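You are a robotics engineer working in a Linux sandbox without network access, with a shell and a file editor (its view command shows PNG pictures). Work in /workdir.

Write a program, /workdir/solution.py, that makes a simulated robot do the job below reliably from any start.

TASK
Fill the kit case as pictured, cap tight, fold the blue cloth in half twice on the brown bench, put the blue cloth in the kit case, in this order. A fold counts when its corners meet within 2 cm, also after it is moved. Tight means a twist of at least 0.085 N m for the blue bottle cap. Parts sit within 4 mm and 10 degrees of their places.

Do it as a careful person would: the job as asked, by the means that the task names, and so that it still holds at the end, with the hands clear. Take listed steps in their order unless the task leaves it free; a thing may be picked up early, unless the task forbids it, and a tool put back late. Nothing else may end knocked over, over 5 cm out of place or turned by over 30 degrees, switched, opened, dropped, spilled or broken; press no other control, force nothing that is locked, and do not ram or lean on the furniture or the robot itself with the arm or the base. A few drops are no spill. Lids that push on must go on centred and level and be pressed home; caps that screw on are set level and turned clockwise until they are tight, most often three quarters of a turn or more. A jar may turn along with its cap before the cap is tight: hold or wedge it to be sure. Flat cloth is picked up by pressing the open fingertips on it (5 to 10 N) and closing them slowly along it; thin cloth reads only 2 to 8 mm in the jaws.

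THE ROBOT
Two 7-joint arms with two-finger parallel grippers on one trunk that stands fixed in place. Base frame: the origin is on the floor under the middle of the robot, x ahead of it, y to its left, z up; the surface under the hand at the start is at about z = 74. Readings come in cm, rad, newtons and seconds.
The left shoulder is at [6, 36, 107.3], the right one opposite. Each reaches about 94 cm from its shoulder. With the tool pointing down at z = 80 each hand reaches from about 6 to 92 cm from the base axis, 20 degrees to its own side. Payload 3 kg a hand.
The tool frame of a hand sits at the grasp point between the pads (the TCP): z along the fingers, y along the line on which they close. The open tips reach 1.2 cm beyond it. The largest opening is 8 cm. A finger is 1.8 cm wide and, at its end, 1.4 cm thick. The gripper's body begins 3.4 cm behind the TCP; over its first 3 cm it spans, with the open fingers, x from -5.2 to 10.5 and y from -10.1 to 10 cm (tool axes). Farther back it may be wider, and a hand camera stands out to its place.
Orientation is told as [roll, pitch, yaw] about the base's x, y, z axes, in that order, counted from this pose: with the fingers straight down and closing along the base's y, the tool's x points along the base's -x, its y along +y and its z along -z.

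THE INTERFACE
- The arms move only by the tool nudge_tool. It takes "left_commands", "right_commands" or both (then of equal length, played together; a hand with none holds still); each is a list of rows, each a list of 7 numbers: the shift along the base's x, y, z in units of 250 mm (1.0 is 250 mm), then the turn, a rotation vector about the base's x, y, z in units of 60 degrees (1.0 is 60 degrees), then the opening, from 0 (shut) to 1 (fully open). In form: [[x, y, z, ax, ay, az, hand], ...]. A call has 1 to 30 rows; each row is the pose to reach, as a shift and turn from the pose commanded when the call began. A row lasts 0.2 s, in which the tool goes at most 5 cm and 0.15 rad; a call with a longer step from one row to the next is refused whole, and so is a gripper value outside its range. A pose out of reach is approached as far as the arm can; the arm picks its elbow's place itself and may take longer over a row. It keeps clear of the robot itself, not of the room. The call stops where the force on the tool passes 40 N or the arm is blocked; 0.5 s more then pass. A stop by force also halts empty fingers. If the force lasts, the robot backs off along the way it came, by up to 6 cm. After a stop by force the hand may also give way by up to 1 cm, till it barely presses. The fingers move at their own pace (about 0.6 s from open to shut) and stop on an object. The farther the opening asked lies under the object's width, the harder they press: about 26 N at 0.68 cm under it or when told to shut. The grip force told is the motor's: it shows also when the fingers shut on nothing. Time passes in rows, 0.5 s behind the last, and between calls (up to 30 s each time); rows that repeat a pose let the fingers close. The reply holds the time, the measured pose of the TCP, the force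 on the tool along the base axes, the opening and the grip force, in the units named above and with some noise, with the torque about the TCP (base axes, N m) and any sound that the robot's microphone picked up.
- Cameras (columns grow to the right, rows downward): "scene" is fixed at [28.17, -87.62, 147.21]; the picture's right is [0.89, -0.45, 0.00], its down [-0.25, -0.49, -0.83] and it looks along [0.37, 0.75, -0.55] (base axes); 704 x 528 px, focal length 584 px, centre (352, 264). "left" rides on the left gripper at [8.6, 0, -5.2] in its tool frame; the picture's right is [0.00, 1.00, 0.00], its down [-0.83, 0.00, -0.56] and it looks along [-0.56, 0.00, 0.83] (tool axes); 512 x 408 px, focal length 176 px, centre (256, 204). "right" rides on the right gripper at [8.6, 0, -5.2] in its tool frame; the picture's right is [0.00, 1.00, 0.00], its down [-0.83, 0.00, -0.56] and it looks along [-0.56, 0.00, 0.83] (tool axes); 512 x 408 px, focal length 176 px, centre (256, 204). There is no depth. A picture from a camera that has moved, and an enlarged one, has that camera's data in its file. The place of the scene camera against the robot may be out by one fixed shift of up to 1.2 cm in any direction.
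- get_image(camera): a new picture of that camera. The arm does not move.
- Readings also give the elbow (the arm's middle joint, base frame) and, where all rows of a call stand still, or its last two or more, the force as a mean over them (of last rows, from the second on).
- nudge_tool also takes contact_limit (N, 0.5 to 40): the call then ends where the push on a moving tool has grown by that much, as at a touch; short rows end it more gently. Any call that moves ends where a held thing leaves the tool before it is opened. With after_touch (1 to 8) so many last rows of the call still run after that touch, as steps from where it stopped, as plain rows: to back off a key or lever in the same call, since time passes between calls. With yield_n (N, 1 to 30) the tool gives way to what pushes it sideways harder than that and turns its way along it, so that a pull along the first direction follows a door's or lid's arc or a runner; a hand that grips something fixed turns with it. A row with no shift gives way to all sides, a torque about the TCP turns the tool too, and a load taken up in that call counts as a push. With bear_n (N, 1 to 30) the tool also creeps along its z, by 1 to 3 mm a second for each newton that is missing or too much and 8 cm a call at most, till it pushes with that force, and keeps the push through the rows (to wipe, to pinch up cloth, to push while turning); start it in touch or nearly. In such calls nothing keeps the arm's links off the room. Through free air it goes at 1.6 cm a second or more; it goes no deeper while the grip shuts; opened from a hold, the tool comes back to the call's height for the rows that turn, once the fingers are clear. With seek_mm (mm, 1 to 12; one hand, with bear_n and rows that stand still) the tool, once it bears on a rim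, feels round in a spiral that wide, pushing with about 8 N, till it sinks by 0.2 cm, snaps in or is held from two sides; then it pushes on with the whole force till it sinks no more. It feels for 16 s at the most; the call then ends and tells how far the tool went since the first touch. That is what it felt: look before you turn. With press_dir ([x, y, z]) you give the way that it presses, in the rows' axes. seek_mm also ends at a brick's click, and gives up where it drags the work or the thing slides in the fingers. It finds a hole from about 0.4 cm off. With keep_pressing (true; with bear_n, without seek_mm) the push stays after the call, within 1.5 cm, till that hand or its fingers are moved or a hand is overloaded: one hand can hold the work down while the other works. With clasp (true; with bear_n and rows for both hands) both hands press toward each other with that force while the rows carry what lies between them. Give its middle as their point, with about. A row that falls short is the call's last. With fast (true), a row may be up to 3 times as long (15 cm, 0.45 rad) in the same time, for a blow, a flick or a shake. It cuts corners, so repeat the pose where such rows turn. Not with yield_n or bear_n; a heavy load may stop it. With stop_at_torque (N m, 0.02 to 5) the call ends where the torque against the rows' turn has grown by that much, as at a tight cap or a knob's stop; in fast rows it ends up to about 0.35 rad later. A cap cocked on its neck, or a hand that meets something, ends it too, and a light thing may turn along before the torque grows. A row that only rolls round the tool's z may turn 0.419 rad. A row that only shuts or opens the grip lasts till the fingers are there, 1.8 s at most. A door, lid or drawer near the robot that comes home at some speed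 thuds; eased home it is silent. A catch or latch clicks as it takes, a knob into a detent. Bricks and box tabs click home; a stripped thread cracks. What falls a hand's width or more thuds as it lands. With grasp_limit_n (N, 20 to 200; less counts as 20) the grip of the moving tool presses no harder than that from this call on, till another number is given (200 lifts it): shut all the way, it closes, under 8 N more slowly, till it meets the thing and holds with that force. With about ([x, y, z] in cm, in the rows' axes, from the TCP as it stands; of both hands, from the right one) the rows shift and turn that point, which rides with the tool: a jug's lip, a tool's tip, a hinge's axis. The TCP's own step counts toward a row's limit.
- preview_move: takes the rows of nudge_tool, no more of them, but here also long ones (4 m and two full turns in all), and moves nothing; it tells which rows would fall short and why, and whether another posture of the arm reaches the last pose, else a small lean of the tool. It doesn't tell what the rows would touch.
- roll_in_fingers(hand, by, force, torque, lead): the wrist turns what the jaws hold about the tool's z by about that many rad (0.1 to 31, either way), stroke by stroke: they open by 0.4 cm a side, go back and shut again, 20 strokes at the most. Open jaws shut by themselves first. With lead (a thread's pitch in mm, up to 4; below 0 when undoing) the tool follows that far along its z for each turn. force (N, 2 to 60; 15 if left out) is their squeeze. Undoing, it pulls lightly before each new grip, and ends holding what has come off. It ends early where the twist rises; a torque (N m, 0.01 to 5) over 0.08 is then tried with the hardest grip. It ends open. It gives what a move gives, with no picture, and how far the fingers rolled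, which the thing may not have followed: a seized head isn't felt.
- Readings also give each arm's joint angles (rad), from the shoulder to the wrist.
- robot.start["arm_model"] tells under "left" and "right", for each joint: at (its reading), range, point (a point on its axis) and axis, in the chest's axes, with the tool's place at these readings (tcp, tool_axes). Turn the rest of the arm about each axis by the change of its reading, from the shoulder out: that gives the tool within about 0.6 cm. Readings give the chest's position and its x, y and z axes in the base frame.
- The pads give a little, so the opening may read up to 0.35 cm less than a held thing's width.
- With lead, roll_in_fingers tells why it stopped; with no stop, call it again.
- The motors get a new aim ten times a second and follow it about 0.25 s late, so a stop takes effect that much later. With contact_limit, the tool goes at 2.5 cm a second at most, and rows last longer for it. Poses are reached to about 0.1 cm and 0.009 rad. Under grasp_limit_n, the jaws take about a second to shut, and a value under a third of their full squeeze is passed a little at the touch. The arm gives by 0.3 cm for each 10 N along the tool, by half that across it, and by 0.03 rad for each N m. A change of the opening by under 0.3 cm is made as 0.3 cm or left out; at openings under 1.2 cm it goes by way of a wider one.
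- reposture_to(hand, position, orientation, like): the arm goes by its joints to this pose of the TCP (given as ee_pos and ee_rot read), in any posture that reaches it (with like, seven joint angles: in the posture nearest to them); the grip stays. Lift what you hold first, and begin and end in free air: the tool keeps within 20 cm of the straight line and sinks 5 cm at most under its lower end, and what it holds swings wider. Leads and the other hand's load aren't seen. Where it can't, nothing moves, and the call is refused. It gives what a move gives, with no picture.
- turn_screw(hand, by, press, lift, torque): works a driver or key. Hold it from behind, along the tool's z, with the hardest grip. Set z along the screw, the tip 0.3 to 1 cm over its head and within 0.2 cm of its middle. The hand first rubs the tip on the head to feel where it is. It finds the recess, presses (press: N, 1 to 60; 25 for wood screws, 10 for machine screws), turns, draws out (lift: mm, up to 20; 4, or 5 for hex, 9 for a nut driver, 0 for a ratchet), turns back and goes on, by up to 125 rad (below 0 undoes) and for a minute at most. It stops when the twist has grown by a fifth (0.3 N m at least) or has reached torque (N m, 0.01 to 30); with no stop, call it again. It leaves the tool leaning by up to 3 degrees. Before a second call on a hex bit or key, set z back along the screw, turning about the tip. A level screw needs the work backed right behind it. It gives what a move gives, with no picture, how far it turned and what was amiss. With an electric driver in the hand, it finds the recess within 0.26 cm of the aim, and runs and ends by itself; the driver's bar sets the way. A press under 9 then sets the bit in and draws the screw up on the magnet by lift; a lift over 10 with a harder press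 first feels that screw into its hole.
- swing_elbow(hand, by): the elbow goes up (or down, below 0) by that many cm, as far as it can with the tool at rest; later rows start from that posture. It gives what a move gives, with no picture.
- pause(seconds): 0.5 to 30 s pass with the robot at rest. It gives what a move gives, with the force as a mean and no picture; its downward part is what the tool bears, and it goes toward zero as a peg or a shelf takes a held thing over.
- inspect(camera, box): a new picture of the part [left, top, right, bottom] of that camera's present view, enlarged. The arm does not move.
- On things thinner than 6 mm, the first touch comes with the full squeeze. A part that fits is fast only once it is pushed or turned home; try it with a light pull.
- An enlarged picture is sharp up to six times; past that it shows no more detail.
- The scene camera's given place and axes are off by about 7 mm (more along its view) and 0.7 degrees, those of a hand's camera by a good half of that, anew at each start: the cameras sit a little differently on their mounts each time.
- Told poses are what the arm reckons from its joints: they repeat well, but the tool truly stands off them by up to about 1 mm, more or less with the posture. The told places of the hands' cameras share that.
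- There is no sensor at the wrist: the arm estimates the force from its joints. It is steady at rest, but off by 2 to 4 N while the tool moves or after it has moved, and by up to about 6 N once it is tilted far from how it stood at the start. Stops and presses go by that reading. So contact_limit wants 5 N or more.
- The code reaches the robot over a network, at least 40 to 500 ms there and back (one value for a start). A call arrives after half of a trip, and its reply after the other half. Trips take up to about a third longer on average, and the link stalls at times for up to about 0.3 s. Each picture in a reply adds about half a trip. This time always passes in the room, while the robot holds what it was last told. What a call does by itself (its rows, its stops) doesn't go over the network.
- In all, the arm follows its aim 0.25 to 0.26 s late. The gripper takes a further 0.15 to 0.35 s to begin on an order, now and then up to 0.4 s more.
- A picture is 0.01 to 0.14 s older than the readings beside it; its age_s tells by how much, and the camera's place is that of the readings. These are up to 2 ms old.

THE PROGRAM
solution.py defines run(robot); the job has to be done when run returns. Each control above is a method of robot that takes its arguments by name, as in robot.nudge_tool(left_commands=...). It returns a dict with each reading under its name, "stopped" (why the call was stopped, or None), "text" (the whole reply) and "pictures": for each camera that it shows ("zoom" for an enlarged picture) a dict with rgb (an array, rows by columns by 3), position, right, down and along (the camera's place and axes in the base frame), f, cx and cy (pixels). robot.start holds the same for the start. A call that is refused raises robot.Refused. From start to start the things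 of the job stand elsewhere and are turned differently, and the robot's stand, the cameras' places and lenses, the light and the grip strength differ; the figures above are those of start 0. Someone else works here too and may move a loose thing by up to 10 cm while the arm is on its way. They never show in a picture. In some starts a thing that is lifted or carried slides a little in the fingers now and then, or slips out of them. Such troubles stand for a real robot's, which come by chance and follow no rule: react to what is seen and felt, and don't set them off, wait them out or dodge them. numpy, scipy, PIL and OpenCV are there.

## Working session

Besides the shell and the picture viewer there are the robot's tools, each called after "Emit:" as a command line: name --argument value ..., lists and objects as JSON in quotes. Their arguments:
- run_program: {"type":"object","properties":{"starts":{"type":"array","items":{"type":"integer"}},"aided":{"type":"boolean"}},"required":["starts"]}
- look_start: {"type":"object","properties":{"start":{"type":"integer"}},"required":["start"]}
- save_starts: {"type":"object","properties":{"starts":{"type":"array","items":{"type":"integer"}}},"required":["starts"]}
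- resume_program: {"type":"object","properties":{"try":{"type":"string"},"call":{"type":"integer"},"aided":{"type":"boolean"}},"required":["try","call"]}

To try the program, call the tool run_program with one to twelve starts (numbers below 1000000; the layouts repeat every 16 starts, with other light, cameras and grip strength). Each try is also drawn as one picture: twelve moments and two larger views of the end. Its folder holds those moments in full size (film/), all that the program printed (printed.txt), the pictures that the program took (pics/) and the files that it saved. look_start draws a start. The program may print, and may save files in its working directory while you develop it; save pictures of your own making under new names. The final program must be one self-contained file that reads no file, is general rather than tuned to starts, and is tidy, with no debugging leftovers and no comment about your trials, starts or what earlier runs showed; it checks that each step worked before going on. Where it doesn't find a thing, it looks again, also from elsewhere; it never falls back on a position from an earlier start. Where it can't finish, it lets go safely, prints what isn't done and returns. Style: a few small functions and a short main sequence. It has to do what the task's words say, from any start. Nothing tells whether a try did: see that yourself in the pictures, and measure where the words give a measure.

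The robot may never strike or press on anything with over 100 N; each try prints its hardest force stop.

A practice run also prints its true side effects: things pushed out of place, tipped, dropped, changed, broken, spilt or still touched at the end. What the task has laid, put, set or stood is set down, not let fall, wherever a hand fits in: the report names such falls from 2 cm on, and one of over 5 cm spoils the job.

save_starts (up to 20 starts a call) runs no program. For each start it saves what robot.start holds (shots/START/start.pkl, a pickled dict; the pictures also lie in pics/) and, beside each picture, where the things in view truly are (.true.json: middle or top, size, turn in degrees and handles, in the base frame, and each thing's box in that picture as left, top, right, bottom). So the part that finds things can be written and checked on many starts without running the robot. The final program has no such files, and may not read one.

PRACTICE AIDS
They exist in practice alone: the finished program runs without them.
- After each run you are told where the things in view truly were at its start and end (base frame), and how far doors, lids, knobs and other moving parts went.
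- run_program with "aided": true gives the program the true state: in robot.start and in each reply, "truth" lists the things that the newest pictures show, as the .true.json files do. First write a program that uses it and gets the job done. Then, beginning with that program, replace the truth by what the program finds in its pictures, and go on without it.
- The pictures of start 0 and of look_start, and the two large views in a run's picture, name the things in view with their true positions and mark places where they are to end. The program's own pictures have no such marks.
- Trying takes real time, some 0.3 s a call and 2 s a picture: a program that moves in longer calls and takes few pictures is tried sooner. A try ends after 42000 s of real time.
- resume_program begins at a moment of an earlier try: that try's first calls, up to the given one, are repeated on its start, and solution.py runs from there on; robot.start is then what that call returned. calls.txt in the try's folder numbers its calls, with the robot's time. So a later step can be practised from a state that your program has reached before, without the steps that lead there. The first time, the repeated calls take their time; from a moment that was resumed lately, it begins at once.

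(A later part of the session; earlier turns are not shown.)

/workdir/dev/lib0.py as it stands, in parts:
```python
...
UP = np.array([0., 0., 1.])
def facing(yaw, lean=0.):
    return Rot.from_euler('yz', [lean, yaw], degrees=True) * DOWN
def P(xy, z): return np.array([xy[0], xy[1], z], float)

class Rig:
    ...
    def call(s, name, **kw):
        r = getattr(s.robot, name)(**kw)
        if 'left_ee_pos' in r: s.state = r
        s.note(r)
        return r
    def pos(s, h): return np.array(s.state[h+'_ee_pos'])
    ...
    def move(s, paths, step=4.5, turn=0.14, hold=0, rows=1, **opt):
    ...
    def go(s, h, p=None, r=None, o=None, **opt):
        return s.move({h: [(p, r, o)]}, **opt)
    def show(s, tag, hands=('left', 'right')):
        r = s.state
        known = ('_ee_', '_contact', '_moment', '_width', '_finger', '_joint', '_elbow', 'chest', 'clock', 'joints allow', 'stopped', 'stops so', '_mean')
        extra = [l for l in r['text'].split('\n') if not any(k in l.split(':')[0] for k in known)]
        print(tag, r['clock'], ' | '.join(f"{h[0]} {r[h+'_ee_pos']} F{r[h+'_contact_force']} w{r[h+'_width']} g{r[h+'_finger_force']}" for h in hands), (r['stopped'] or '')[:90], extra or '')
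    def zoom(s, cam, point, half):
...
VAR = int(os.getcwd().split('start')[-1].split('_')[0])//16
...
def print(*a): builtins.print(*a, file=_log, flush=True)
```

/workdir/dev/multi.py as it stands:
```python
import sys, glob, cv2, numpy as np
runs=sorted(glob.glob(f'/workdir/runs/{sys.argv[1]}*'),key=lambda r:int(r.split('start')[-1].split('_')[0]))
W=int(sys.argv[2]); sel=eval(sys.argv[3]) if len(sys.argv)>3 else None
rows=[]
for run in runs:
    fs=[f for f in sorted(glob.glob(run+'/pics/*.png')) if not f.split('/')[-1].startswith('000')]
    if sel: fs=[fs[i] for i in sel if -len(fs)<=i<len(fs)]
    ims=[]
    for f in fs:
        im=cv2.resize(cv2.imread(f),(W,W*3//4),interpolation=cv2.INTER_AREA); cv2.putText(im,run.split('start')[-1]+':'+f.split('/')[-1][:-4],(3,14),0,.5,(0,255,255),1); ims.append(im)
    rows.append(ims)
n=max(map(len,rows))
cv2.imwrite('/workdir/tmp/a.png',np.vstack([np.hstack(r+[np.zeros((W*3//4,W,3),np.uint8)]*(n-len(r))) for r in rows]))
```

View /workdir/tmp/a.png

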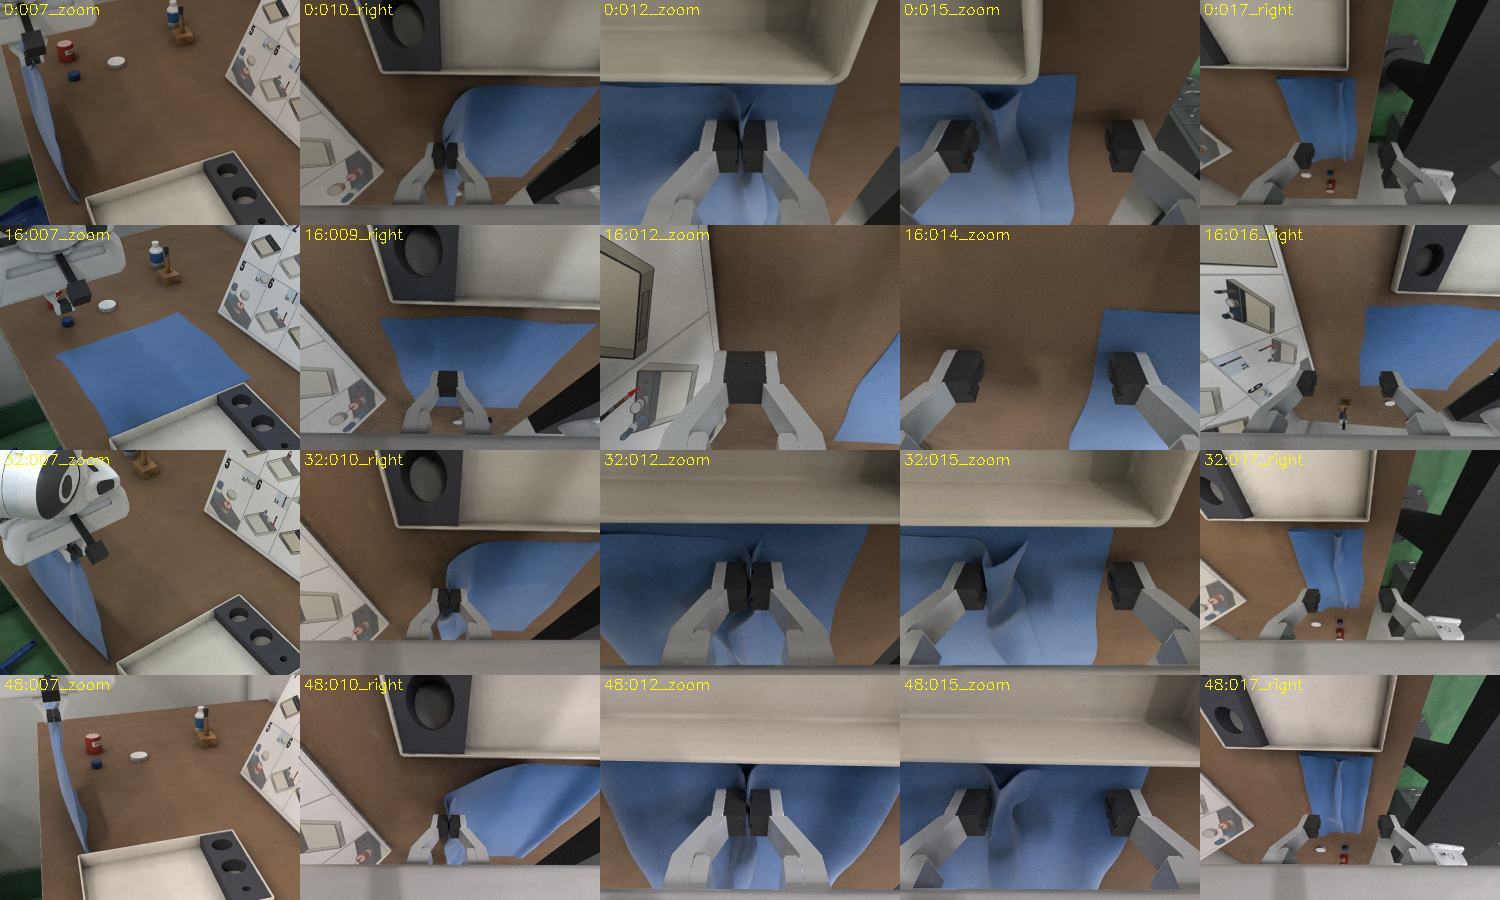

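```bash
cd /workdir/dev && cat > e1.py <<'E'
def run(robot):
    g = Rig(robot); t0 = time.time()
    e, O = -0.4, 4.5
    H, ahead, mode = [(2., 5., 'drop'), (3.5, 6., 'drop'), (5., 7., 'drop'), (.6, 4., 'press'), (2., 5., 'tilt'), (2., 5., 'tiltb')][VAR]
    print('variant', H, ahead, mode)
    c = np.array(g.truth['blue cloth']['own_corners'])[:, :2]
    nl, nr, fr, fl = c
    u = (fl-nl)/np.linalg.norm(fl-nl); v = (nl-nr)/np.linalg.norm(nl-nr)
    y = np.degrees(np.arctan2(u[1], u[0]))
    R = {'left': facing(y-90), 'right': facing(y+90)}
    s = 2.5
    a = {'left': nl+(e+O/2)*u-s*v, 'right': nr+(e+O/2)*u+s*v}
    g.move({h: [(P(a[h], 95), R[h], O), (P(a[h], 76.), R[h], O)] for h in a})
    g.move({h: [(P(a[h], 75.27), R[h], O)] for h in a}, step=.15, hold=1); g.show('press')
    Z = lambda h: g.call('inspect', camera=h, box=[128,150,384,354])
    T = lambda: print(g.truth['blue cloth']['own_corners'], g.truth['blue cloth']['top_z'], g.truth['blue cloth']['lies_open'])
    a1 = {h: a[h]+u*O/2+(-.1 if h=='left' else .1)*v for h in a}
    g.move({h: [(g.pos(h)+P(u*O/2, 0), None, 0)] for h in a}, rows=10, hold=3); g.show('shut')
    if min(g.state[h+'_width'] for h in a) < .12: return
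    L = 27.2
    def path(pts, **kw): g.move({h: [(P(a1[h]+u*x, 75.3+z), R[h], 0) for x, z in pts] for h in a}, **kw)
    path([(0,3),(4,15),(0,L+1),(-6,L+1)], step=2.5, hold=2); g.show('hang')
    if min(g.state[h+'_width'] for h in a) < .12: return
    path([(3,L-4),(17,L-18)], step=2)
    g.call('get_image', camera='right'); T()
    c = np.array(g.truth['blue cloth']['own_corners'])[:, :2]
    b = {'left': c[3]+ahead*u-(s+.1)*v, 'right': c[2]+ahead*u+(s+.1)*v}
    tilt = {'tilt': 35, 'tiltb': -35}.get(mode, 0)
    R2 = {h: Rot.from_rotvec(P(v,0)*np.radians(tilt))*R[h] for h in a}
    if tilt: H += 1.5
    g.move({h: [(P(b[h]+u*x, 75.3+z), R2[h], 0) for x, z in [(8,7.5),(3,5),(0,H)]] for h in a}, step=1.5); g.show('down')
    Z('right'); T()
    g.move({h: [(P(b[h]-3*u, 75.3+H), None, 6)] for h in a}, rows=2, hold=2)
    g.move({h: [(P(b[h]-3*u, 80), R[h], 6)] for h in a}, step=2)
    Z('right'); Z('left'); T()
    if mode == 'press':
        g.move({h: [(P(b[h]-1*u, 79), None, 0), (P(b[h]-1*u, 77.2), None, 0), (P(b[h]-2*u, 75.6), None, 0)] for h in a}, step=.5); g.show('iron')
        g.move({h: [(P(b[h]-3*u, 80), None, 0), (None, None, 6)] for h in a}, step=2)
        Z('right'); T()
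E
cat lib0.py e1.py > ../solution.py
```

```text
(no output)
```

Emit:
run_program --starts '[0,16,32,48,64,80]' --aided true

```text
start 0: the program ran to its end; ended at 27 s after 12 calls; force stops 0; side effects: none; picture: runs/008_start0/film.png
truly, at the start (base frame, cm): silver dip bottle middle [71.6, 45.4, 77.6], turned 162.0 degrees; red polish pot middle [42.6, 40.7, 76.1], turned 57.0 degrees; round brush middle [70.7, 36.8, 79.2], turned 89.0 degrees; blue bottle cap middle [42.3, 31.1, 74.8], turned 29.0 degrees; white pot lid middle [52.6, 33.1, 74.5], turned 79.0 degrees; blue cloth middle [51.8, 6.5, 74.0], its own corners [[35.5, 21.6, 74.1], [36.8, -8.7, 74.1], [67.1, -8.0, 74.1], [65.9, 22.2, 74.1]], 100% lying open; brown bench top [64.0, 8.0, 74.0], turned -90.0 degrees; kit case top [46.0, -22.0, 74.4], turned -90.0 degrees; brush block middle [70.7, 36.8, 75.2], turned -91.0 degrees; kit case middle [49.0, -22.0, 75.5], turned -90.0 degrees
truly, at the end (base frame, cm): silver dip bottle middle [71.6, 45.4, 77.6], turned 162.0 degrees; red polish pot middle [42.6, 40.7, 76.1], turned 57.0 degrees; round brush middle [70.7, 36.8, 79.2], turned 89.0 degrees; blue bottle cap middle [42.3, 31.1, 74.8], turned 29.0 degrees; white pot lid middle [52.6, 33.1, 74.5], turned 79.0 degrees; blue cloth middle [43.0, 6.1, 74.2], its own corners [[36.4, 21.0, 74.3], [37.0, -8.6, 74.2], [35.8, -9.0, 74.1], [35.4, 21.2, 74.1]], 53% lying open; brown bench top [64.0, 8.0, 74.0], turned -90.0 degrees; kit case top [46.0, -22.0, 74.4], turned -90.0 degrees; kit case middle [49.0, -22.0, 75.5], turned -90.0 degrees; brush block middle [70.7, 36.8, 75.2], turned -91.0 degrees

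start 16: the program ran to its end; ended at 23 s after 12 calls; force stops 0; side effects: none; picture: runs/008_start16/film.png
truly, at the start (base frame, cm): silver dip bottle middle [71.6, 45.4, 77.6], turned 162.0 degrees; red polish pot middle [42.6, 40.7, 76.1], turned 57.0 degrees; round brush middle [70.7, 36.8, 79.2], turned 89.0 degrees; blue bottle cap middle [42.3, 31.1, 74.8], turned 29.0 degrees; white pot lid middle [52.6, 33.1, 74.5], turned 79.0 degrees; blue cloth middle [51.8, 6.5, 74.0], its own corners [[35.5, 21.6, 74.1], [36.8, -8.7, 74.1], [67.1, -8.0, 74.1], [65.9, 22.2, 74.1]], 100% lying open; brown bench top [64.0, 8.0, 74.0], turned -90.0 degrees; kit case top [46.0, -22.0, 74.4], turned -90.0 degrees; care kit leaflet middle [84.4, -3.9, 87.3], turned -85.0 degrees; kit case middle [49.0, -22.0, 75.5], turned -90.0 degrees; brush block middle [70.7, 36.8, 75.2], turned -91.0 degrees
truly, at the end (base frame, cm): silver dip bottle middle [71.6, 45.4, 77.6], turned 162.0 degrees; red polish pot middle [42.6, 40.7, 76.1], turned 57.0 degrees; round brush middle [70.7, 36.8, 79.2], turned 89.0 degrees; blue bottle cap middle [42.3, 31.1, 74.8], turned 29.0 degrees; white pot lid middle [52.6, 33.1, 74.5], turned 79.0 degrees; blue cloth middle [43.1, 6.1, 74.2], its own corners [[35.8, 20.7, 74.2], [37.9, -8.9, 74.2], [35.6, -8.9, 74.1], [35.2, 21.3, 74.1]], 54% lying open; brown bench top [64.0, 8.0, 74.0], turned -90.0 degrees; kit case top [46.0, -22.0, 74.4], turned -90.0 degrees; kit case middle [49.0, -22.0, 75.5], turned -90.0 degrees; brush block middle [70.7, 36.8, 75.2], turned -91.0 degrees

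start 32: the program ran to its end; ended at 26 s after 12 calls; force stops 0; side effects: none; picture: runs/008_start32/film.png
truly, at the start (base frame, cm): silver dip bottle middle [71.6, 45.4, 77.6], turned 162.0 degrees; red polish pot middle [42.6, 40.7, 76.1], turned 57.0 degrees; round brush middle [70.7, 36.8, 79.2], turned 89.0 degrees; blue bottle cap middle [42.3, 31.1, 74.8], turned 29.0 degrees; white pot lid middle [52.6, 33.1, 74.5], turned 79.0 degrees; blue cloth middle [51.8, 6.5, 74.0], its own corners [[35.5, 21.6, 74.1], [36.8, -8.7, 74.1], [67.1, -8.0, 74.1], [65.9, 22.2, 74.1]], 100% lying open; brown bench top [64.0, 8.0, 74.0], turned -90.0 degrees; kit case top [46.0, -22.0, 74.4], turned -90.0 degrees; brush block middle [70.7, 36.8, 75.2], turned -91.0 degrees; kit case middle [49.0, -22.0, 75.5], turned -90.0 degrees
truly, at the end (base frame, cm): silver dip bottle middle [71.6, 45.4, 77.6], turned 162.0 degrees; red polish pot middle [42.6, 40.7, 76.1], turned 57.0 degrees; round brush middle [70.7, 36.8, 79.2], turned 89.0 degrees; blue bottle cap middle [42.3, 31.1, 74.8], turned 29.0 degrees; white pot lid middle [52.6, 33.1, 74.5], turned 79.0 degrees; blue cloth middle [42.3, 6.1, 74.2], its own corners [[35.0, 20.8, 74.2], [36.5, -8.7, 74.2], [34.9, -8.9, 74.1], [34.6, 21.3, 74.1]], 54% lying open; brown bench top [64.0, 8.0, 74.0], turned -90.0 degrees; kit case top [46.0, -22.0, 74.4], turned -90.0 degrees; kit case middle [49.0, -22.0, 75.5], turned -90.0 degrees; brush block middle [70.7, 36.8, 75.2], turned -91.0 degrees; care kit leaflet middle [84.4, -3.9, 87.3], turned -85.0 degrees

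start 48: the program ran to its end; ended at 33 s after 15 calls; force stops 0; side effects: none; picture: runs/008_start48/film.png
truly, at the start (base frame, cm): silver dip bottle middle [71.6, 45.4, 77.6], turned 162.0 degrees; red polish pot middle [42.6, 40.7, 76.1], turned 57.0 degrees; round brush middle [70.7, 36.8, 79.2], turned 89.0 degrees; blue bottle cap middle [42.3, 31.1, 74.8], turned 29.0 degrees; white pot lid middle [52.6, 33.1, 74.5], turned 79.0 degrees; blue cloth middle [51.8, 6.5, 74.0], its own corners [[35.5, 21.6, 74.1], [36.8, -8.7, 74.1], [67.1, -8.0, 74.1], [65.9, 22.2, 74.1]], 100% lying open; brown bench top [64.0, 8.0, 74.0], turned -90.0 degrees; kit case top [46.0, -22.0, 74.4], turned -90.0 degrees; care kit leaflet middle [84.4, -3.9, 87.3], turned -85.0 degrees; brush block middle [70.7, 36.8, 75.2], turned -91.0 degrees; kit case middle [49.0, -22.0, 75.5], turned -90.0 degrees
truly, at the end (base frame, cm): silver dip bottle middle [71.6, 45.4, 77.6], turned 162.0 degrees; red polish pot middle [42.6, 40.7, 76.1], turned 57.0 degrees; round brush middle [70.7, 36.8, 79.2], turned 89.0 degrees; blue bottle cap middle [42.3, 31.1, 74.8], turned 29.0 degrees; white pot lid middle [52.6, 33.1, 74.5], turned 79.0 degrees; blue cloth middle [42.5, 6.2, 74.2], its own corners [[37.2, 20.9, 74.2], [36.3, -6.6, 74.2], [35.6, -8.8, 74.1], [35.4, 21.3, 74.1]], 51% lying open; brown bench top [64.0, 8.0, 74.0], turned -90.0 degrees; kit case top [46.0, -22.0, 74.4], turned -90.0 degrees; kit case middle [49.0, -22.0, 75.5], turned -90.0 degrees; brush block middle [70.7, 36.8, 75.2], turned -91.0 degrees

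start 64: the program ran to its end; ended at 24 s after 12 calls; force stops 0; side effects: none; picture: runs/008_start64/film.png
truly, at the start (base frame, cm): silver dip bottle middle [71.6, 45.4, 77.6], turned 162.0 degrees; red polish pot middle [42.6, 40.7, 76.1], turned 57.0 degrees; round brush middle [70.7, 36.8, 79.2], turned 89.0 degrees; blue bottle cap middle [42.3, 31.1, 74.8], turned 29.0 degrees; white pot lid middle [52.6, 33.1, 74.5], turned 79.0 degrees; blue cloth middle [51.8, 6.5, 74.0], its own corners [[35.5, 21.6, 74.1], [36.8, -8.7, 74.1], [67.1, -8.0, 74.1], [65.9, 22.2, 74.1]], 100% lying open; brown bench top [64.0, 8.0, 74.0], turned -90.0 degrees; kit case top [46.0, -22.0, 74.4], turned -90.0 degrees; kit case middle [49.0, -22.0, 75.5], turned -90.0 degrees; care kit leaflet middle [84.4, -3.9, 87.3], turned -85.0 degrees; brush block middle [70.7, 36.8, 75.2], turned -91.0 degrees
truly, at the end (base frame, cm): silver dip bottle middle [71.6, 45.4, 77.6], turned 162.0 degrees; red polish pot middle [42.6, 40.7, 76.1], turned 57.0 degrees; round brush middle [70.7, 36.8, 79.2], turned 89.0 degrees; blue bottle cap middle [42.3, 31.1, 74.8], turned 29.0 degrees; white pot lid middle [52.6, 33.1, 74.5], turned 79.0 degrees; blue cloth middle [42.9, 6.5, 74.2], its own corners [[35.4, 21.7, 74.2], [35.6, -7.9, 74.1], [36.3, -8.6, 74.1], [36.1, 21.5, 74.1]], 52% lying open; brown bench top [64.0, 8.0, 74.0], turned -90.0 degrees; kit case top [46.0, -22.0, 74.4], turned -90.0 degrees; kit case middle [49.0, -22.0, 75.5], turned -90.0 degrees; brush block middle [70.7, 36.8, 75.2], turned -91.0 degrees

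start 80: the program ran to its end; ended at 28 s after 12 calls; force stops 0; side effects: none; picture: runs/008_start80/film.png
truly, at the start (base frame, cm): silver dip bottle middle [71.6, 45.4, 77.6], turned 162.0 degrees; red polish pot middle [42.6, 40.7, 76.1], turned 57.0 degrees; round brush middle [70.7, 36.8, 79.2], turned 89.0 degrees; blue bottle cap middle [42.3, 31.1, 74.8], turned 29.0 degrees; white pot lid middle [52.6, 33.1, 74.5], turned 79.0 degrees; blue cloth middle [51.8, 6.5, 74.0], its own corners [[35.5, 21.6, 74.1], [36.8, -8.7, 74.1], [67.1, -8.0, 74.1], [65.9, 22.2, 74.1]], 100% lying open; brown bench top [64.0, 8.0, 74.0], turned -90.0 degrees; kit case top [46.0, -22.0, 74.4], turned -90.0 degrees; brush block middle [70.7, 36.8, 75.2], turned -91.0 degrees; care kit leaflet middle [84.4, -3.9, 87.3], turned -85.0 degrees; kit case middle [49.0, -22.0, 75.5], turned -90.0 degrees
truly, at the end (base frame, cm): silver dip bottle middle [71.6, 45.4, 77.6], turned 162.0 degrees; red polish pot middle [42.6, 40.7, 76.1], turned 57.0 degrees; round brush middle [70.7, 36.8, 79.2], turned 89.0 degrees; blue bottle cap middle [42.3, 31.1, 74.8], turned 29.0 degrees; white pot lid middle [52.6, 33.1, 74.5], turned 79.0 degrees; blue cloth middle [42.1, 6.3, 74.2], its own corners [[34.5, 21.2, 74.1], [35.6, -8.3, 74.2], [35.1, -8.7, 74.1], [35.0, 21.6, 74.1]], 53% lying open; brown bench top [64.0, 8.0, 74.0], turned -90.0 degrees; kit case top [46.0, -22.0, 74.4], turned -90.0 degrees; kit case middle [49.0, -22.0, 75.5], turned -90.0 degrees; brush block middle [70.7, 36.8, 75.2], turned -91.0 degrees
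```

```bash
cd /workdir && python3 dev/multi.py 008 260 [1,2,3,4]; grep -v -e ^hang -e ^down -e ^open -h runs/008*/log.txt
```

```text
variant 2.0 5.0 drop
press 6.3 l [37.44, 19.14, 75.34] F[-1.0, -0.8, 3.0] w4.49 g0.0 | r [38.62, -6.18, 75.38] F[-1.1, -0.6, 4.0] w4.49 g0.1  
shut 10.4 l [39.72, 19.18, 75.36] F[-0.8, -1.1, 0.5] w0.24 g6.2 | r [40.85, -6.15, 75.39] F[0.2, 0.7, 3.9] w0.22 g26.0  
[[56.6, 21.9, 83.2], [57.6, -8.0, 83.2], [35.8, -9.0, 74.1], [35.3, 21.2, 74.1]] 84.7 0.79
[[40.3, 21.0, 76.0], [40.5, -8.6, 75.9], [35.8, -9.0, 74.1], [35.4, 21.2, 74.1]] 77.4 0.54
[[36.4, 21.0, 74.3], [37.0, -8.6, 74.2], [35.8, -9.0, 74.1], [35.4, 21.2, 74.1]] 75.6 0.53
variant 3.5 6.0 drop
press 5.7 l [37.48, 19.2, 75.38] F[-0.6, 1.3, -0.5] w4.5 g0.1 | r [38.63, -6.18, 75.32] F[-1.0, -1.4, 2.9] w4.5 g0.1  
shut 8.9 l [39.76, 19.24, 75.36] F[-1.4, 1.3, 5.9] w0.22 g24.9 | r [40.88, -6.17, 75.33] F[-0.5, 0.4, 0.6] w0.24 g5.1  
[[56.5, 21.7, 83.2], [57.8, -7.7, 83.3], [35.5, -8.9, 74.1], [35.2, 21.3, 74.1]] 84.8 0.8
[[41.0, 21.2, 77.6], [41.4, -8.3, 77.6], [35.5, -8.9, 74.1], [35.2, 21.3, 74.1]] 79.0 0.55
[[35.8, 20.7, 74.2], [37.9, -8.9, 74.2], [35.6, -8.9, 74.1], [35.2, 21.3, 74.1]] 75.7 0.54
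variant 5.0 7.0 drop
press 6.1 l [37.46, 19.14, 75.36] F[-0.1, 0.7, 4.0] w4.48 g0.0 | r [38.48, -6.11, 75.34] F[0.3, 1.3, 2.3] w4.48 g0.1  
shut 9.5 l [39.71, 19.21, 75.35] F[-2.7, -0.6, 10.4] w0.23 g11.9 | r [40.71, -6.06, 75.37] F[-0.6, 1.0, 3.3] w0.23 g13.4  
[[56.5, 21.8, 83.2], [57.7, -7.9, 83.3], [34.9, -8.9, 74.1], [34.6, 21.3, 74.1]] 84.7 0.81
[[41.6, 21.1, 79.0], [41.8, -8.4, 79.1], [34.9, -8.9, 74.1], [34.7, 21.3, 74.1]] 80.5 0.56
[[35.0, 20.8, 74.2], [36.5, -8.7, 74.2], [34.9, -8.9, 74.1], [34.6, 21.3, 74.1]] 75.6 0.54
variant 0.6 4.0 press
press 6.4 l [37.44, 19.21, 75.37] F[-0.3, 0.7, 5.7] w4.48 g0.0 | r [38.5, -6.08, 75.33] F[1.2, -0.1, 0.5] w4.5 g0.0  
shut 9.8 l [39.71, 19.2, 75.36] F[-3.4, 0.1, 12.7] w0.22 g9.6 | r [40.71, -6.07, 75.37] F[0.0, 1.2, 3.4] w0.22 g9.0  
[[56.3, 21.7, 83.2], [57.5, -7.9, 83.2], [35.5, -8.9, 74.1], [35.3, 21.3, 74.1]] 84.6 0.8
[[39.0, 21.1, 74.7], [39.3, -8.5, 74.5], [35.5, -9.0, 74.1], [35.4, 21.3, 74.1]] 75.9 0.54
[[36.2, 21.1, 74.4], [36.8, -8.5, 74.2], [35.5, -9.0, 74.1], [35.4, 21.3, 74.1]] 75.9 0.52
iron 30.6 l [37.47, 18.77, 75.68] F[0.4, -0.8, 1.2] w0.0 g17.1 | r [37.42, -6.24, 75.58] F[2.7, 0.9, -0.9] w0.0 g16.1  
[[37.2, 20.9, 74.2], [36.3, -6.6, 74.2], [35.6, -8.8, 74.1], [35.4, 21.3, 74.1]] 75.8 0.51
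variant 2.0 5.0 tilt
press 6.1 l [37.45, 19.12, 75.32] F[-1.2, -2.8, 3.3] w4.46 g0.1 | r [38.54, -6.16, 75.35] F[0.1, -1.5, 5.6] w4.5 g0.0  
shut 9.2 l [39.74, 19.16, 75.33] F[-1.3, -2.4, 3.0] w0.22 g32.4 | r [40.77, -6.1, 75.37] F[-1.3, 1.5, 4.4] w0.22 g31.9  
[[56.3, 21.8, 83.4], [57.9, -7.9, 83.2], [36.3, -8.6, 74.1], [36.1, 21.5, 74.1]] 84.6 0.77
[[40.1, 21.3, 78.3], [40.5, -8.1, 77.8], [36.3, -8.6, 74.1], [36.1, 21.5, 74.1]] 79.0 0.53
[[35.4, 21.7, 74.2], [35.6, -7.9, 74.1], [36.3, -8.6, 74.1], [36.1, 21.5, 74.1]] 75.9 0.52
variant 2.0 5.0 tiltb
press 6.2 l [37.53, 19.13, 75.34] F[-0.2, 0.3, 2.7] w4.48 g0.1 | r [38.62, -6.17, 75.35] F[-1.1, -0.7, 4.5] w4.5 g0.5  
shut 9.6 l [39.71, 19.12, 75.36] F[-1.6, -0.2, 5.1] w0.23 g12.6 | r [40.83, -6.11, 75.35] F[-2.7, 0.7, 3.8] w0.21 g34.0  
[[56.1, 21.8, 83.2], [57.8, -7.8, 83.1], [35.1, -8.7, 74.1], [35.0, 21.6, 74.1]] 84.6 0.81
[[40.4, 21.5, 77.4], [40.8, -8.2, 77.6], [35.1, -8.7, 74.1], [35.0, 21.6, 74.1]] 78.8 0.55
[[34.5, 21.2, 74.1], [35.6, -8.3, 74.2], [35.1, -8.7, 74.1], [35.0, 21.6, 74.1]] 75.8 0.53
```

View /workdir/tmp/a.png

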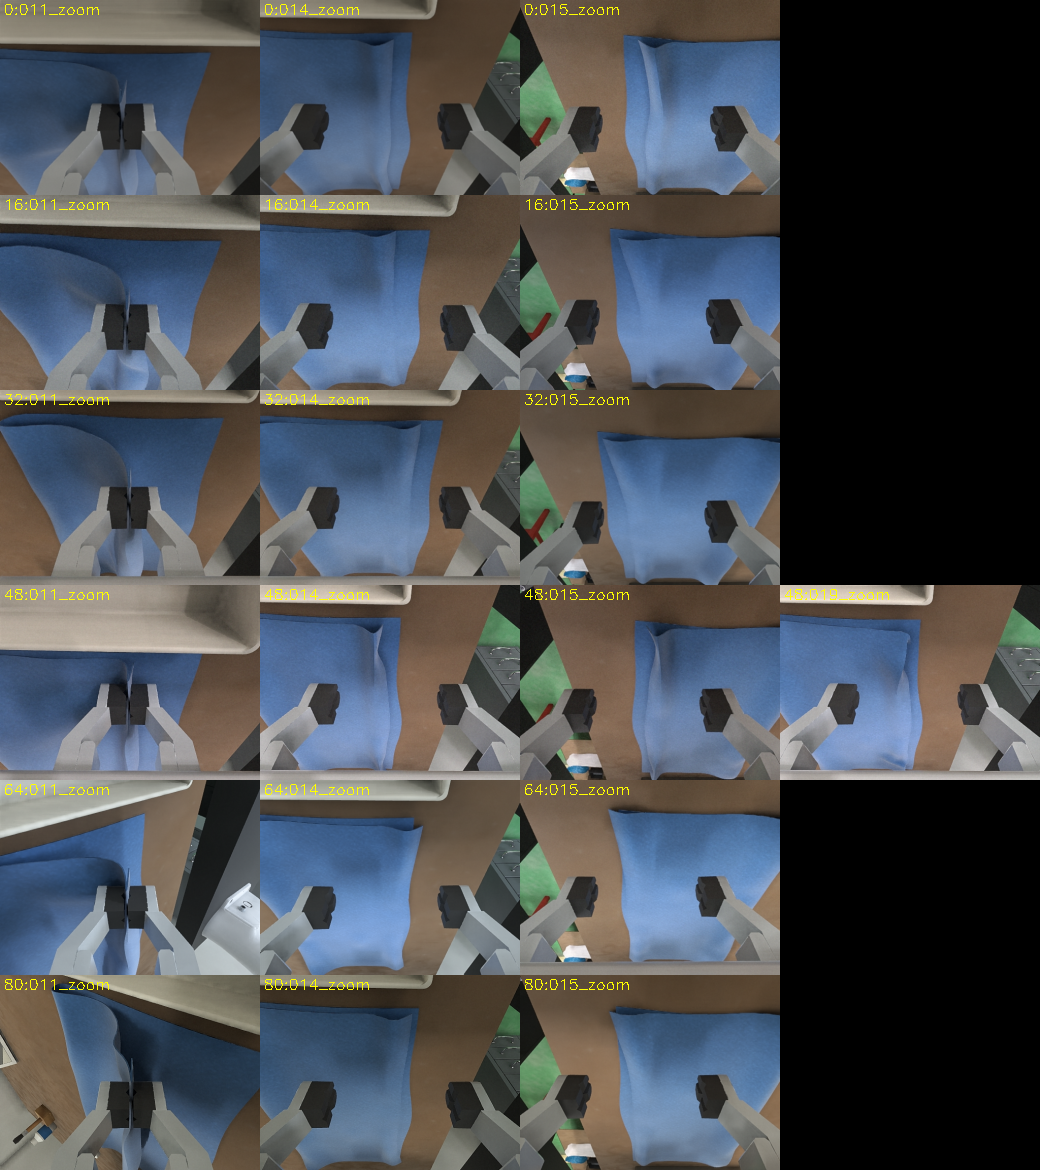

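```bash
cd /workdir/dev && cat > e1.py <<'E'
def run(robot):
    g = Rig(robot); t0 = time.time()
    e, O = -0.4, 4.5
    C = lambda k='own_corners': np.array(g.truth['blue cloth'][k])[:, :2]
    nl, nr, fr, fl = C()
    u = (fl-nl)/np.linalg.norm(fl-nl); v = (nl-nr)/np.linalg.norm(nl-nr)
    y = np.degrees(np.arctan2(u[1], u[0]))
    R = {'left': facing(y-90), 'right': facing(y+90)}
    s = 2.5
    a = {'left': nl+(e+O/2)*u-s*v, 'right': nr+(e+O/2)*u+s*v}
    g.move({h: [(P(a[h], 95), R[h], O), (P(a[h], 76.), R[h], O)] for h in a})
    g.move({h: [(P(a[h], 75.27), R[h], O)] for h in a}, step=.15, hold=1)
    Z = lambda h: g.call('inspect', camera=h, box=[128,150,384,354])
    T = lambda: print(g.truth['blue cloth']['own_corners'], g.truth['blue cloth']['top_z'], g.truth['blue cloth']['lies_open'])
    a1 = {h: a[h]+u*O/2+(-.1 if h=='left' else .1)*v for h in a}
    g.move({h: [(g.pos(h)+P(u*O/2, 0), None, 0)] for h in a}, rows=10, hold=3)
    L = 27.2
    def path(pts, **kw): g.move({h: [(P(a1[h]+u*x, 75.3+z), R[h], 0) for x, z in pts] for h in a}, **kw)
    path([(0,3),(4,15),(0,L+1),(-6,L+1)], step=2.5, hold=2); g.show('hang')
    if min(g.state[h+'_width'] for h in a) < .12: return
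    path([(3,L-4),(17,L-18)], step=2)
    g.call('get_image', camera='right')
    c = C()
    H, ahead = 3., 5.
    b = {'left': c[3]+ahead*u-(s+.1)*v, 'right': c[2]+ahead*u+(s+.1)*v}
    R2 = {h: Rot.from_rotvec(P(v,0)*np.radians(30))*R[h] for h in a}
    g.move({h: [(P(b[h]+u*x, 75.3+z), R2[h], 0) for x, z in [(8,7.5),(3,5),(0,H)]] for h in a}, step=1.5)
    g.move({h: [(P(b[h]-3*u, 75.3+H), None, 6)] for h in a}, rows=2, hold=2)
    g.move({h: [(P(b[h]-3*u, 85), R[h], 6)] for h in a}, step=2)
    g.move({'left': [(P((35,50),100), facing(0), 8)], 'right': [(P(c[3]+8*u-8*v, 95), facing(y), 6)]})
    g.call('get_image', camera='right'); T()
    tilt, O, e = [(0, 5, -.5), (2, 5, -.5), (4, 5, -.5), (2, 7, -.5), (0, 6.5, 1.), (3, 8, -.5)][VAR]
    print('variant', tilt, O, e)
    h = 'right'
    def pinch(p, inw, tilt):
        R = Rot.from_rotvec(np.cross(P(inw,0), UP)*np.radians(tilt))*facing(y)
        q = p+inw*(e+O/2)
        g.move({h: [(P(q, 82), R, O), (P(q, 76.5), R, O)]})
        g.go(h, P(q, 75), step=.15, contact_limit=5); g.show('touch', [h])
        z = g.pos(h)[2]-.08
        g.move({h: [(P(q, z), R, O)]+[(P(q+inw*O/2*k/10, z), R, O*(1-k/10)) for k in range(1, 11)]}, hold=3); g.show('shut', [h])
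        Z(h)
        return q+inw*O/2
    def leftend():
        k = C('corners'); k = k[np.argsort(-k@v)[:2]]
        return k.mean(0)
    q = pinch(leftend(), -v, tilt)
    L = 31.3-e-O
    g.move({h: [(P(q-v*x, 75.3+z), facing(y), 0) for x, z in [(0,3),(4,15),(0,L+1),(-3,L+1)]]}, step=2.5, hold=2); g.show('hang', [h])
    g.zoom('scene', P(q, 88), 25); T()
    if g.state[h+'_width'] < .12: return
    g.move({h: [(P(q-v*x, 75.3+z), facing(y), 0) for x, z in [(6,L-4),(20,L-18)]]}, step=2)
    g.call('get_image', camera=h); T()
    c = C(); low = (c[1]+c[2])/2; held = (c[0]+c[3])/2
    b = g.pos(h)[:2]+low-held-ahead*v
    R2 = Rot.from_rotvec(P(u,0)*np.radians(30))*facing(y)
    g.move({h: [(P(b-v*x, 75.3+z), R2, 0) for x, z in [(8,7.5),(3,5),(0,H)]]}, step=1.5)
    g.move({h: [(P(b+3*v, 75.3+H), None, 6)]}, rows=2, hold=2)
    g.move({h: [(P(b+3*v, 82), facing(y), 6), (P(b-3*v+5*u, 88), facing(y), 8)]}, step=2)
    g.call('get_image', camera=h); T()
    q = pinch(leftend(), -v, tilt*1.5)
    L -= 15
    goal = np.array(g.truth['kit case']['centre'][:2])-(3, 0)
    g.move({h: [(P(q-v*x, 75.3+z), facing(0), 0) for x, z in [(0,3),(4,L+6)]]+[(P(goal-(0,8.5), 75.3+L+6), None, 0)]}, step=2, hold=2); g.show('hang', [h])
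    g.zoom('scene', g.pos(h)-8*UP, 15); T()
    g.move({h: [(P(goal+(0,x), 75.7+z), None, 0) for x, z in [(-8.5,L+1),(-2,L-4),(2.5,H)]]}, step=1.5)
    g.move({h: [(P(goal+(0,5.5), 75.7+H), None, 6)]}, rows=2, hold=2)
    g.move({h: [(P(goal+(0,5.5), 85), None, 6), (P(goal+(5,0), 90), None, 8)]})
    g.call('get_image', camera=h); T()
E
cat lib0.py e1.py > ../solution.py
```

```text
(no output)
```

Emit:
run_program --starts '[0,16,32,48,64,80]' --aided true

```text
start 0: the program ran to its end; ended at 77 s after 34 calls; force stops 0; side effects: none; picture: runs/009_start0/film.png
truly, at the start (base frame, cm): silver dip bottle middle [71.6, 45.4, 77.6], turned 162.0 degrees; red polish pot middle [42.6, 40.7, 76.1], turned 57.0 degrees; round brush middle [70.7, 36.8, 79.2], turned 89.0 degrees; blue bottle cap middle [42.3, 31.1, 74.8], turned 29.0 degrees; white pot lid middle [52.6, 33.1, 74.5], turned 79.0 degrees; blue cloth middle [51.8, 6.5, 74.0], its own corners [[35.5, 21.6, 74.1], [36.8, -8.7, 74.1], [67.1, -8.0, 74.1], [65.9, 22.2, 74.1]], 100% lying open; brown bench top [64.0, 8.0, 74.0], turned -90.0 degrees; kit case top [46.0, -22.0, 74.4], turned -90.0 degrees; brush block middle [70.7, 36.8, 75.2], turned -91.0 degrees; kit case middle [49.0, -22.0, 75.5], turned -90.0 degrees
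truly, at the end (base frame, cm): silver dip bottle middle [71.6, 45.4, 77.6], turned 162.0 degrees; red polish pot middle [42.6, 40.7, 76.1], turned 57.0 degrees; round brush middle [70.7, 36.8, 79.2], turned 89.0 degrees; blue bottle cap middle [42.3, 31.1, 74.8], turned 29.0 degrees; white pot lid middle [52.6, 33.1, 74.5], turned 79.0 degrees; blue cloth middle [45.6, -22.6, 75.6], its own corners [[38.2, -16.7, 75.2], [38.3, -17.1, 75.0], [40.1, -13.6, 74.5], [39.3, -18.1, 74.8]], 24% lying open; brown bench top [64.0, 8.0, 74.0], turned -90.0 degrees; kit case top [46.0, -22.0, 74.4], turned -90.0 degrees; kit case middle [49.0, -22.0, 75.5], turned -90.0 degrees; care kit leaflet middle [84.4, -3.9, 87.3], turned -85.0 degrees

start 16: the program ran to its end; ended at 72 s after 34 calls; force stops 0; side effects: none; picture: runs/009_start16/film.png
truly, at the start (base frame, cm): silver dip bottle middle [71.6, 45.4, 77.6], turned 162.0 degrees; red polish pot middle [42.6, 40.7, 76.1], turned 57.0 degrees; round brush middle [70.7, 36.8, 79.2], turned 89.0 degrees; blue bottle cap middle [42.3, 31.1, 74.8], turned 29.0 degrees; white pot lid middle [52.6, 33.1, 74.5], turned 79.0 degrees; blue cloth middle [51.8, 6.5, 74.0], its own corners [[35.5, 21.6, 74.1], [36.8, -8.7, 74.1], [67.1, -8.0, 74.1], [65.9, 22.2, 74.1]], 100% lying open; brown bench top [64.0, 8.0, 74.0], turned -90.0 degrees; kit case top [46.0, -22.0, 74.4], turned -90.0 degrees; care kit leaflet middle [84.4, -3.9, 87.3], turned -85.0 degrees; kit case middle [49.0, -22.0, 75.5], turned -90.0 degrees; brush block middle [70.7, 36.8, 75.2], turned -91.0 degrees
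truly, at the end (base frame, cm): silver dip bottle middle [71.6, 45.4, 77.6], turned 162.0 degrees; red polish pot middle [42.6, 40.7, 76.1], turned 57.0 degrees; round brush middle [70.7, 36.8, 79.2], turned 89.0 degrees; blue bottle cap middle [42.3, 31.1, 74.8], turned 29.0 degrees; white pot lid middle [52.6, 33.1, 74.5], turned 79.0 degrees; blue cloth middle [46.0, -23.1, 75.5], its own corners [[37.6, -17.3, 74.6], [41.8, -27.4, 74.5], [39.7, -13.1, 74.5], [38.9, -18.0, 74.5]], 27% lying open; brown bench top [64.0, 8.0, 74.0], turned -90.0 degrees; kit case top [46.0, -22.0, 74.4], turned -90.0 degrees; kit case middle [49.0, -22.0, 75.5], turned -90.0 degrees; care kit leaflet middle [84.4, -3.9, 87.3], turned -85.0 degrees

start 32: the program ran to its end; ended at 78 s after 34 calls; force stops 0; side effects: none; picture: runs/009_start32/film.png
truly, at the start (base frame, cm): silver dip bottle middle [71.6, 45.4, 77.6], turned 162.0 degrees; red polish pot middle [42.6, 40.7, 76.1], turned 57.0 degrees; round brush middle [70.7, 36.8, 79.2], turned 89.0 degrees; blue bottle cap middle [42.3, 31.1, 74.8], turned 29.0 degrees; white pot lid middle [52.6, 33.1, 74.5], turned 79.0 degrees; blue cloth middle [51.8, 6.5, 74.0], its own corners [[35.5, 21.6, 74.1], [36.8, -8.7, 74.1], [67.1, -8.0, 74.1], [65.9, 22.2, 74.1]], 100% lying open; brown bench top [64.0, 8.0, 74.0], turned -90.0 degrees; kit case top [46.0, -22.0, 74.4], turned -90.0 degrees; brush block middle [70.7, 36.8, 75.2], turned -91.0 degrees; kit case middle [49.0, -22.0, 75.5], turned -90.0 degrees
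truly, at the end (base frame, cm): silver dip bottle middle [71.6, 45.4, 77.6], turned 162.0 degrees; red polish pot middle [42.6, 40.7, 76.1], turned 57.0 degrees; round brush middle [70.7, 36.8, 79.2], turned 89.0 degrees; blue bottle cap middle [42.3, 31.1, 74.8], turned 29.0 degrees; white pot lid middle [52.6, 33.1, 74.5], turned 79.0 degrees; blue cloth middle [44.3, -24.3, 76.0], its own corners [[36.9, -13.7, 74.5], [55.5, -28.5, 75.3], [40.0, -22.8, 75.0], [45.5, -30.6, 75.5]], 24% lying open; brown bench top [64.0, 8.0, 74.0], turned -90.0 degrees; kit case top [46.0, -22.0, 74.4], turned -90.0 degrees; kit case middle [49.0, -22.0, 75.5], turned -90.0 degrees; care kit leaflet middle [84.4, -3.9, 87.3], turned -85.0 degrees

start 48: the program ran to its end; ended at 79 s after 33 calls; force stops 0; side effects: none; picture: runs/009_start48/film.png
truly, at the start (base frame, cm): silver dip bottle middle [71.6, 45.4, 77.6], turned 162.0 degrees; red polish pot middle [42.6, 40.7, 76.1], turned 57.0 degrees; round brush middle [70.7, 36.8, 79.2], turned 89.0 degrees; blue bottle cap middle [42.3, 31.1, 74.8], turned 29.0 degrees; white pot lid middle [52.6, 33.1, 74.5], turned 79.0 degrees; blue cloth middle [51.8, 6.5, 74.0], its own corners [[35.5, 21.6, 74.1], [36.8, -8.7, 74.1], [67.1, -8.0, 74.1], [65.9, 22.2, 74.1]], 100% lying open; brown bench top [64.0, 8.0, 74.0], turned -90.0 degrees; kit case top [46.0, -22.0, 74.4], turned -90.0 degrees; care kit leaflet middle [84.4, -3.9, 87.3], turned -85.0 degrees; brush block middle [70.7, 36.8, 75.2], turned -91.0 degrees; kit case middle [49.0, -22.0, 75.5], turned -90.0 degrees
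truly, at the end (base frame, cm): silver dip bottle middle [71.6, 45.4, 77.6], turned 162.0 degrees; red polish pot middle [42.6, 40.7, 76.1], turned 57.0 degrees; round brush middle [70.7, 36.8, 79.2], turned 89.0 degrees; blue bottle cap middle [42.3, 31.1, 74.8], turned 29.0 degrees; white pot lid middle [52.6, 33.1, 74.5], turned 79.0 degrees; blue cloth middle [44.0, -20.6, 75.7], its own corners [[35.6, -17.1, 75.0], [40.2, -14.3, 74.5], [41.5, -17.4, 76.5], [49.7, -24.0, 74.8]], 24% lying open; brown bench top [64.0, 8.0, 74.0], turned -90.0 degrees; kit case top [46.0, -22.0, 74.4], turned -90.0 degrees; kit case middle [49.0, -22.0, 75.5], turned -90.0 degrees; care kit leaflet middle [84.4, -3.9, 87.3], turned -85.0 degrees

start 64: the program ran to its end; ended at 69 s after 33 calls; force stops 0; side effects: none; picture: runs/009_start64/film.png
truly, at the start (base frame, cm): silver dip bottle middle [71.6, 45.4, 77.6], turned 162.0 degrees; red polish pot middle [42.6, 40.7, 76.1], turned 57.0 degrees; round brush middle [70.7, 36.8, 79.2], turned 89.0 degrees; blue bottle cap middle [42.3, 31.1, 74.8], turned 29.0 degrees; white pot lid middle [52.6, 33.1, 74.5], turned 79.0 degrees; blue cloth middle [51.8, 6.5, 74.0], its own corners [[35.5, 21.6, 74.1], [36.8, -8.7, 74.1], [67.1, -8.0, 74.1], [65.9, 22.2, 74.1]], 100% lying open; brown bench top [64.0, 8.0, 74.0], turned -90.0 degrees; kit case top [46.0, -22.0, 74.4], turned -90.0 degrees; kit case middle [49.0, -22.0, 75.5], turned -90.0 degrees; care kit leaflet middle [84.4, -3.9, 87.3], turned -85.0 degrees; brush block middle [70.7, 36.8, 75.2], turned -91.0 degrees
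truly, at the end (base frame, cm): silver dip bottle middle [71.6, 45.4, 77.6], turned 162.0 degrees; red polish pot middle [42.6, 40.7, 76.1], turned 57.0 degrees; round brush middle [70.7, 36.8, 79.2], turned 89.0 degrees; blue bottle cap middle [42.3, 31.1, 74.8], turned 29.0 degrees; white pot lid middle [52.6, 33.1, 74.5], turned 79.0 degrees; blue cloth middle [44.9, -20.1, 75.3], its own corners [[37.5, -17.6, 74.9], [38.1, -14.3, 75.0], [41.1, -11.8, 74.5], [39.7, -20.6, 74.7]], 23% lying open; brown bench top [64.0, 8.0, 74.0], turned -90.0 degrees; kit case top [46.0, -22.0, 74.4], turned -90.0 degrees; kit case middle [49.0, -22.0, 75.5], turned -90.0 degrees; care kit leaflet middle [84.4, -3.9, 87.3], turned -85.0 degrees

start 80: the program ran to its end; ended at 76 s after 33 calls; force stops 0; side effects: none; picture: runs/009_start80/film.png
truly, at the start (base frame, cm): silver dip bottle middle [71.6, 45.4, 77.6], turned 162.0 degrees; red polish pot middle [42.6, 40.7, 76.1], turned 57.0 degrees; round brush middle [70.7, 36.8, 79.2], turned 89.0 degrees; blue bottle cap middle [42.3, 31.1, 74.8], turned 29.0 degrees; white pot lid middle [52.6, 33.1, 74.5], turned 79.0 degrees; blue cloth middle [51.8, 6.5, 74.0], its own corners [[35.5, 21.6, 74.1], [36.8, -8.7, 74.1], [67.1, -8.0, 74.1], [65.9, 22.2, 74.1]], 100% lying open; brown bench top [64.0, 8.0, 74.0], turned -90.0 degrees; kit case top [46.0, -22.0, 74.4], turned -90.0 degrees; brush block middle [70.7, 36.8, 75.2], turned -91.0 degrees; care kit leaflet middle [84.4, -3.9, 87.3], turned -85.0 degrees; kit case middle [49.0, -22.0, 75.5], turned -90.0 degrees
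truly, at the end (base frame, cm): silver dip bottle middle [71.6, 45.4, 77.6], turned 162.0 degrees; red polish pot middle [42.6, 40.7, 76.1], turned 57.0 degrees; round brush middle [70.7, 36.8, 79.2], turned 89.0 degrees; blue bottle cap middle [42.3, 31.1, 74.8], turned 29.0 degrees; white pot lid middle [52.6, 33.1, 74.5], turned 79.0 degrees; blue cloth middle [45.7, -18.1, 75.7], its own corners [[38.9, -12.9, 74.8], [40.8, -9.9, 77.2], [44.1, -11.6, 74.5], [39.5, -13.4, 75.3]], 23% lying open; brown bench top [64.0, 8.0, 74.0], turned -90.0 degrees; kit case top [46.0, -22.0, 74.4], turned -90.0 degrees; kit case middle [49.0, -22.0, 75.5], turned -90.0 degrees; care kit leaflet middle [84.4, -3.9, 87.3], turned -85.0 degrees
```

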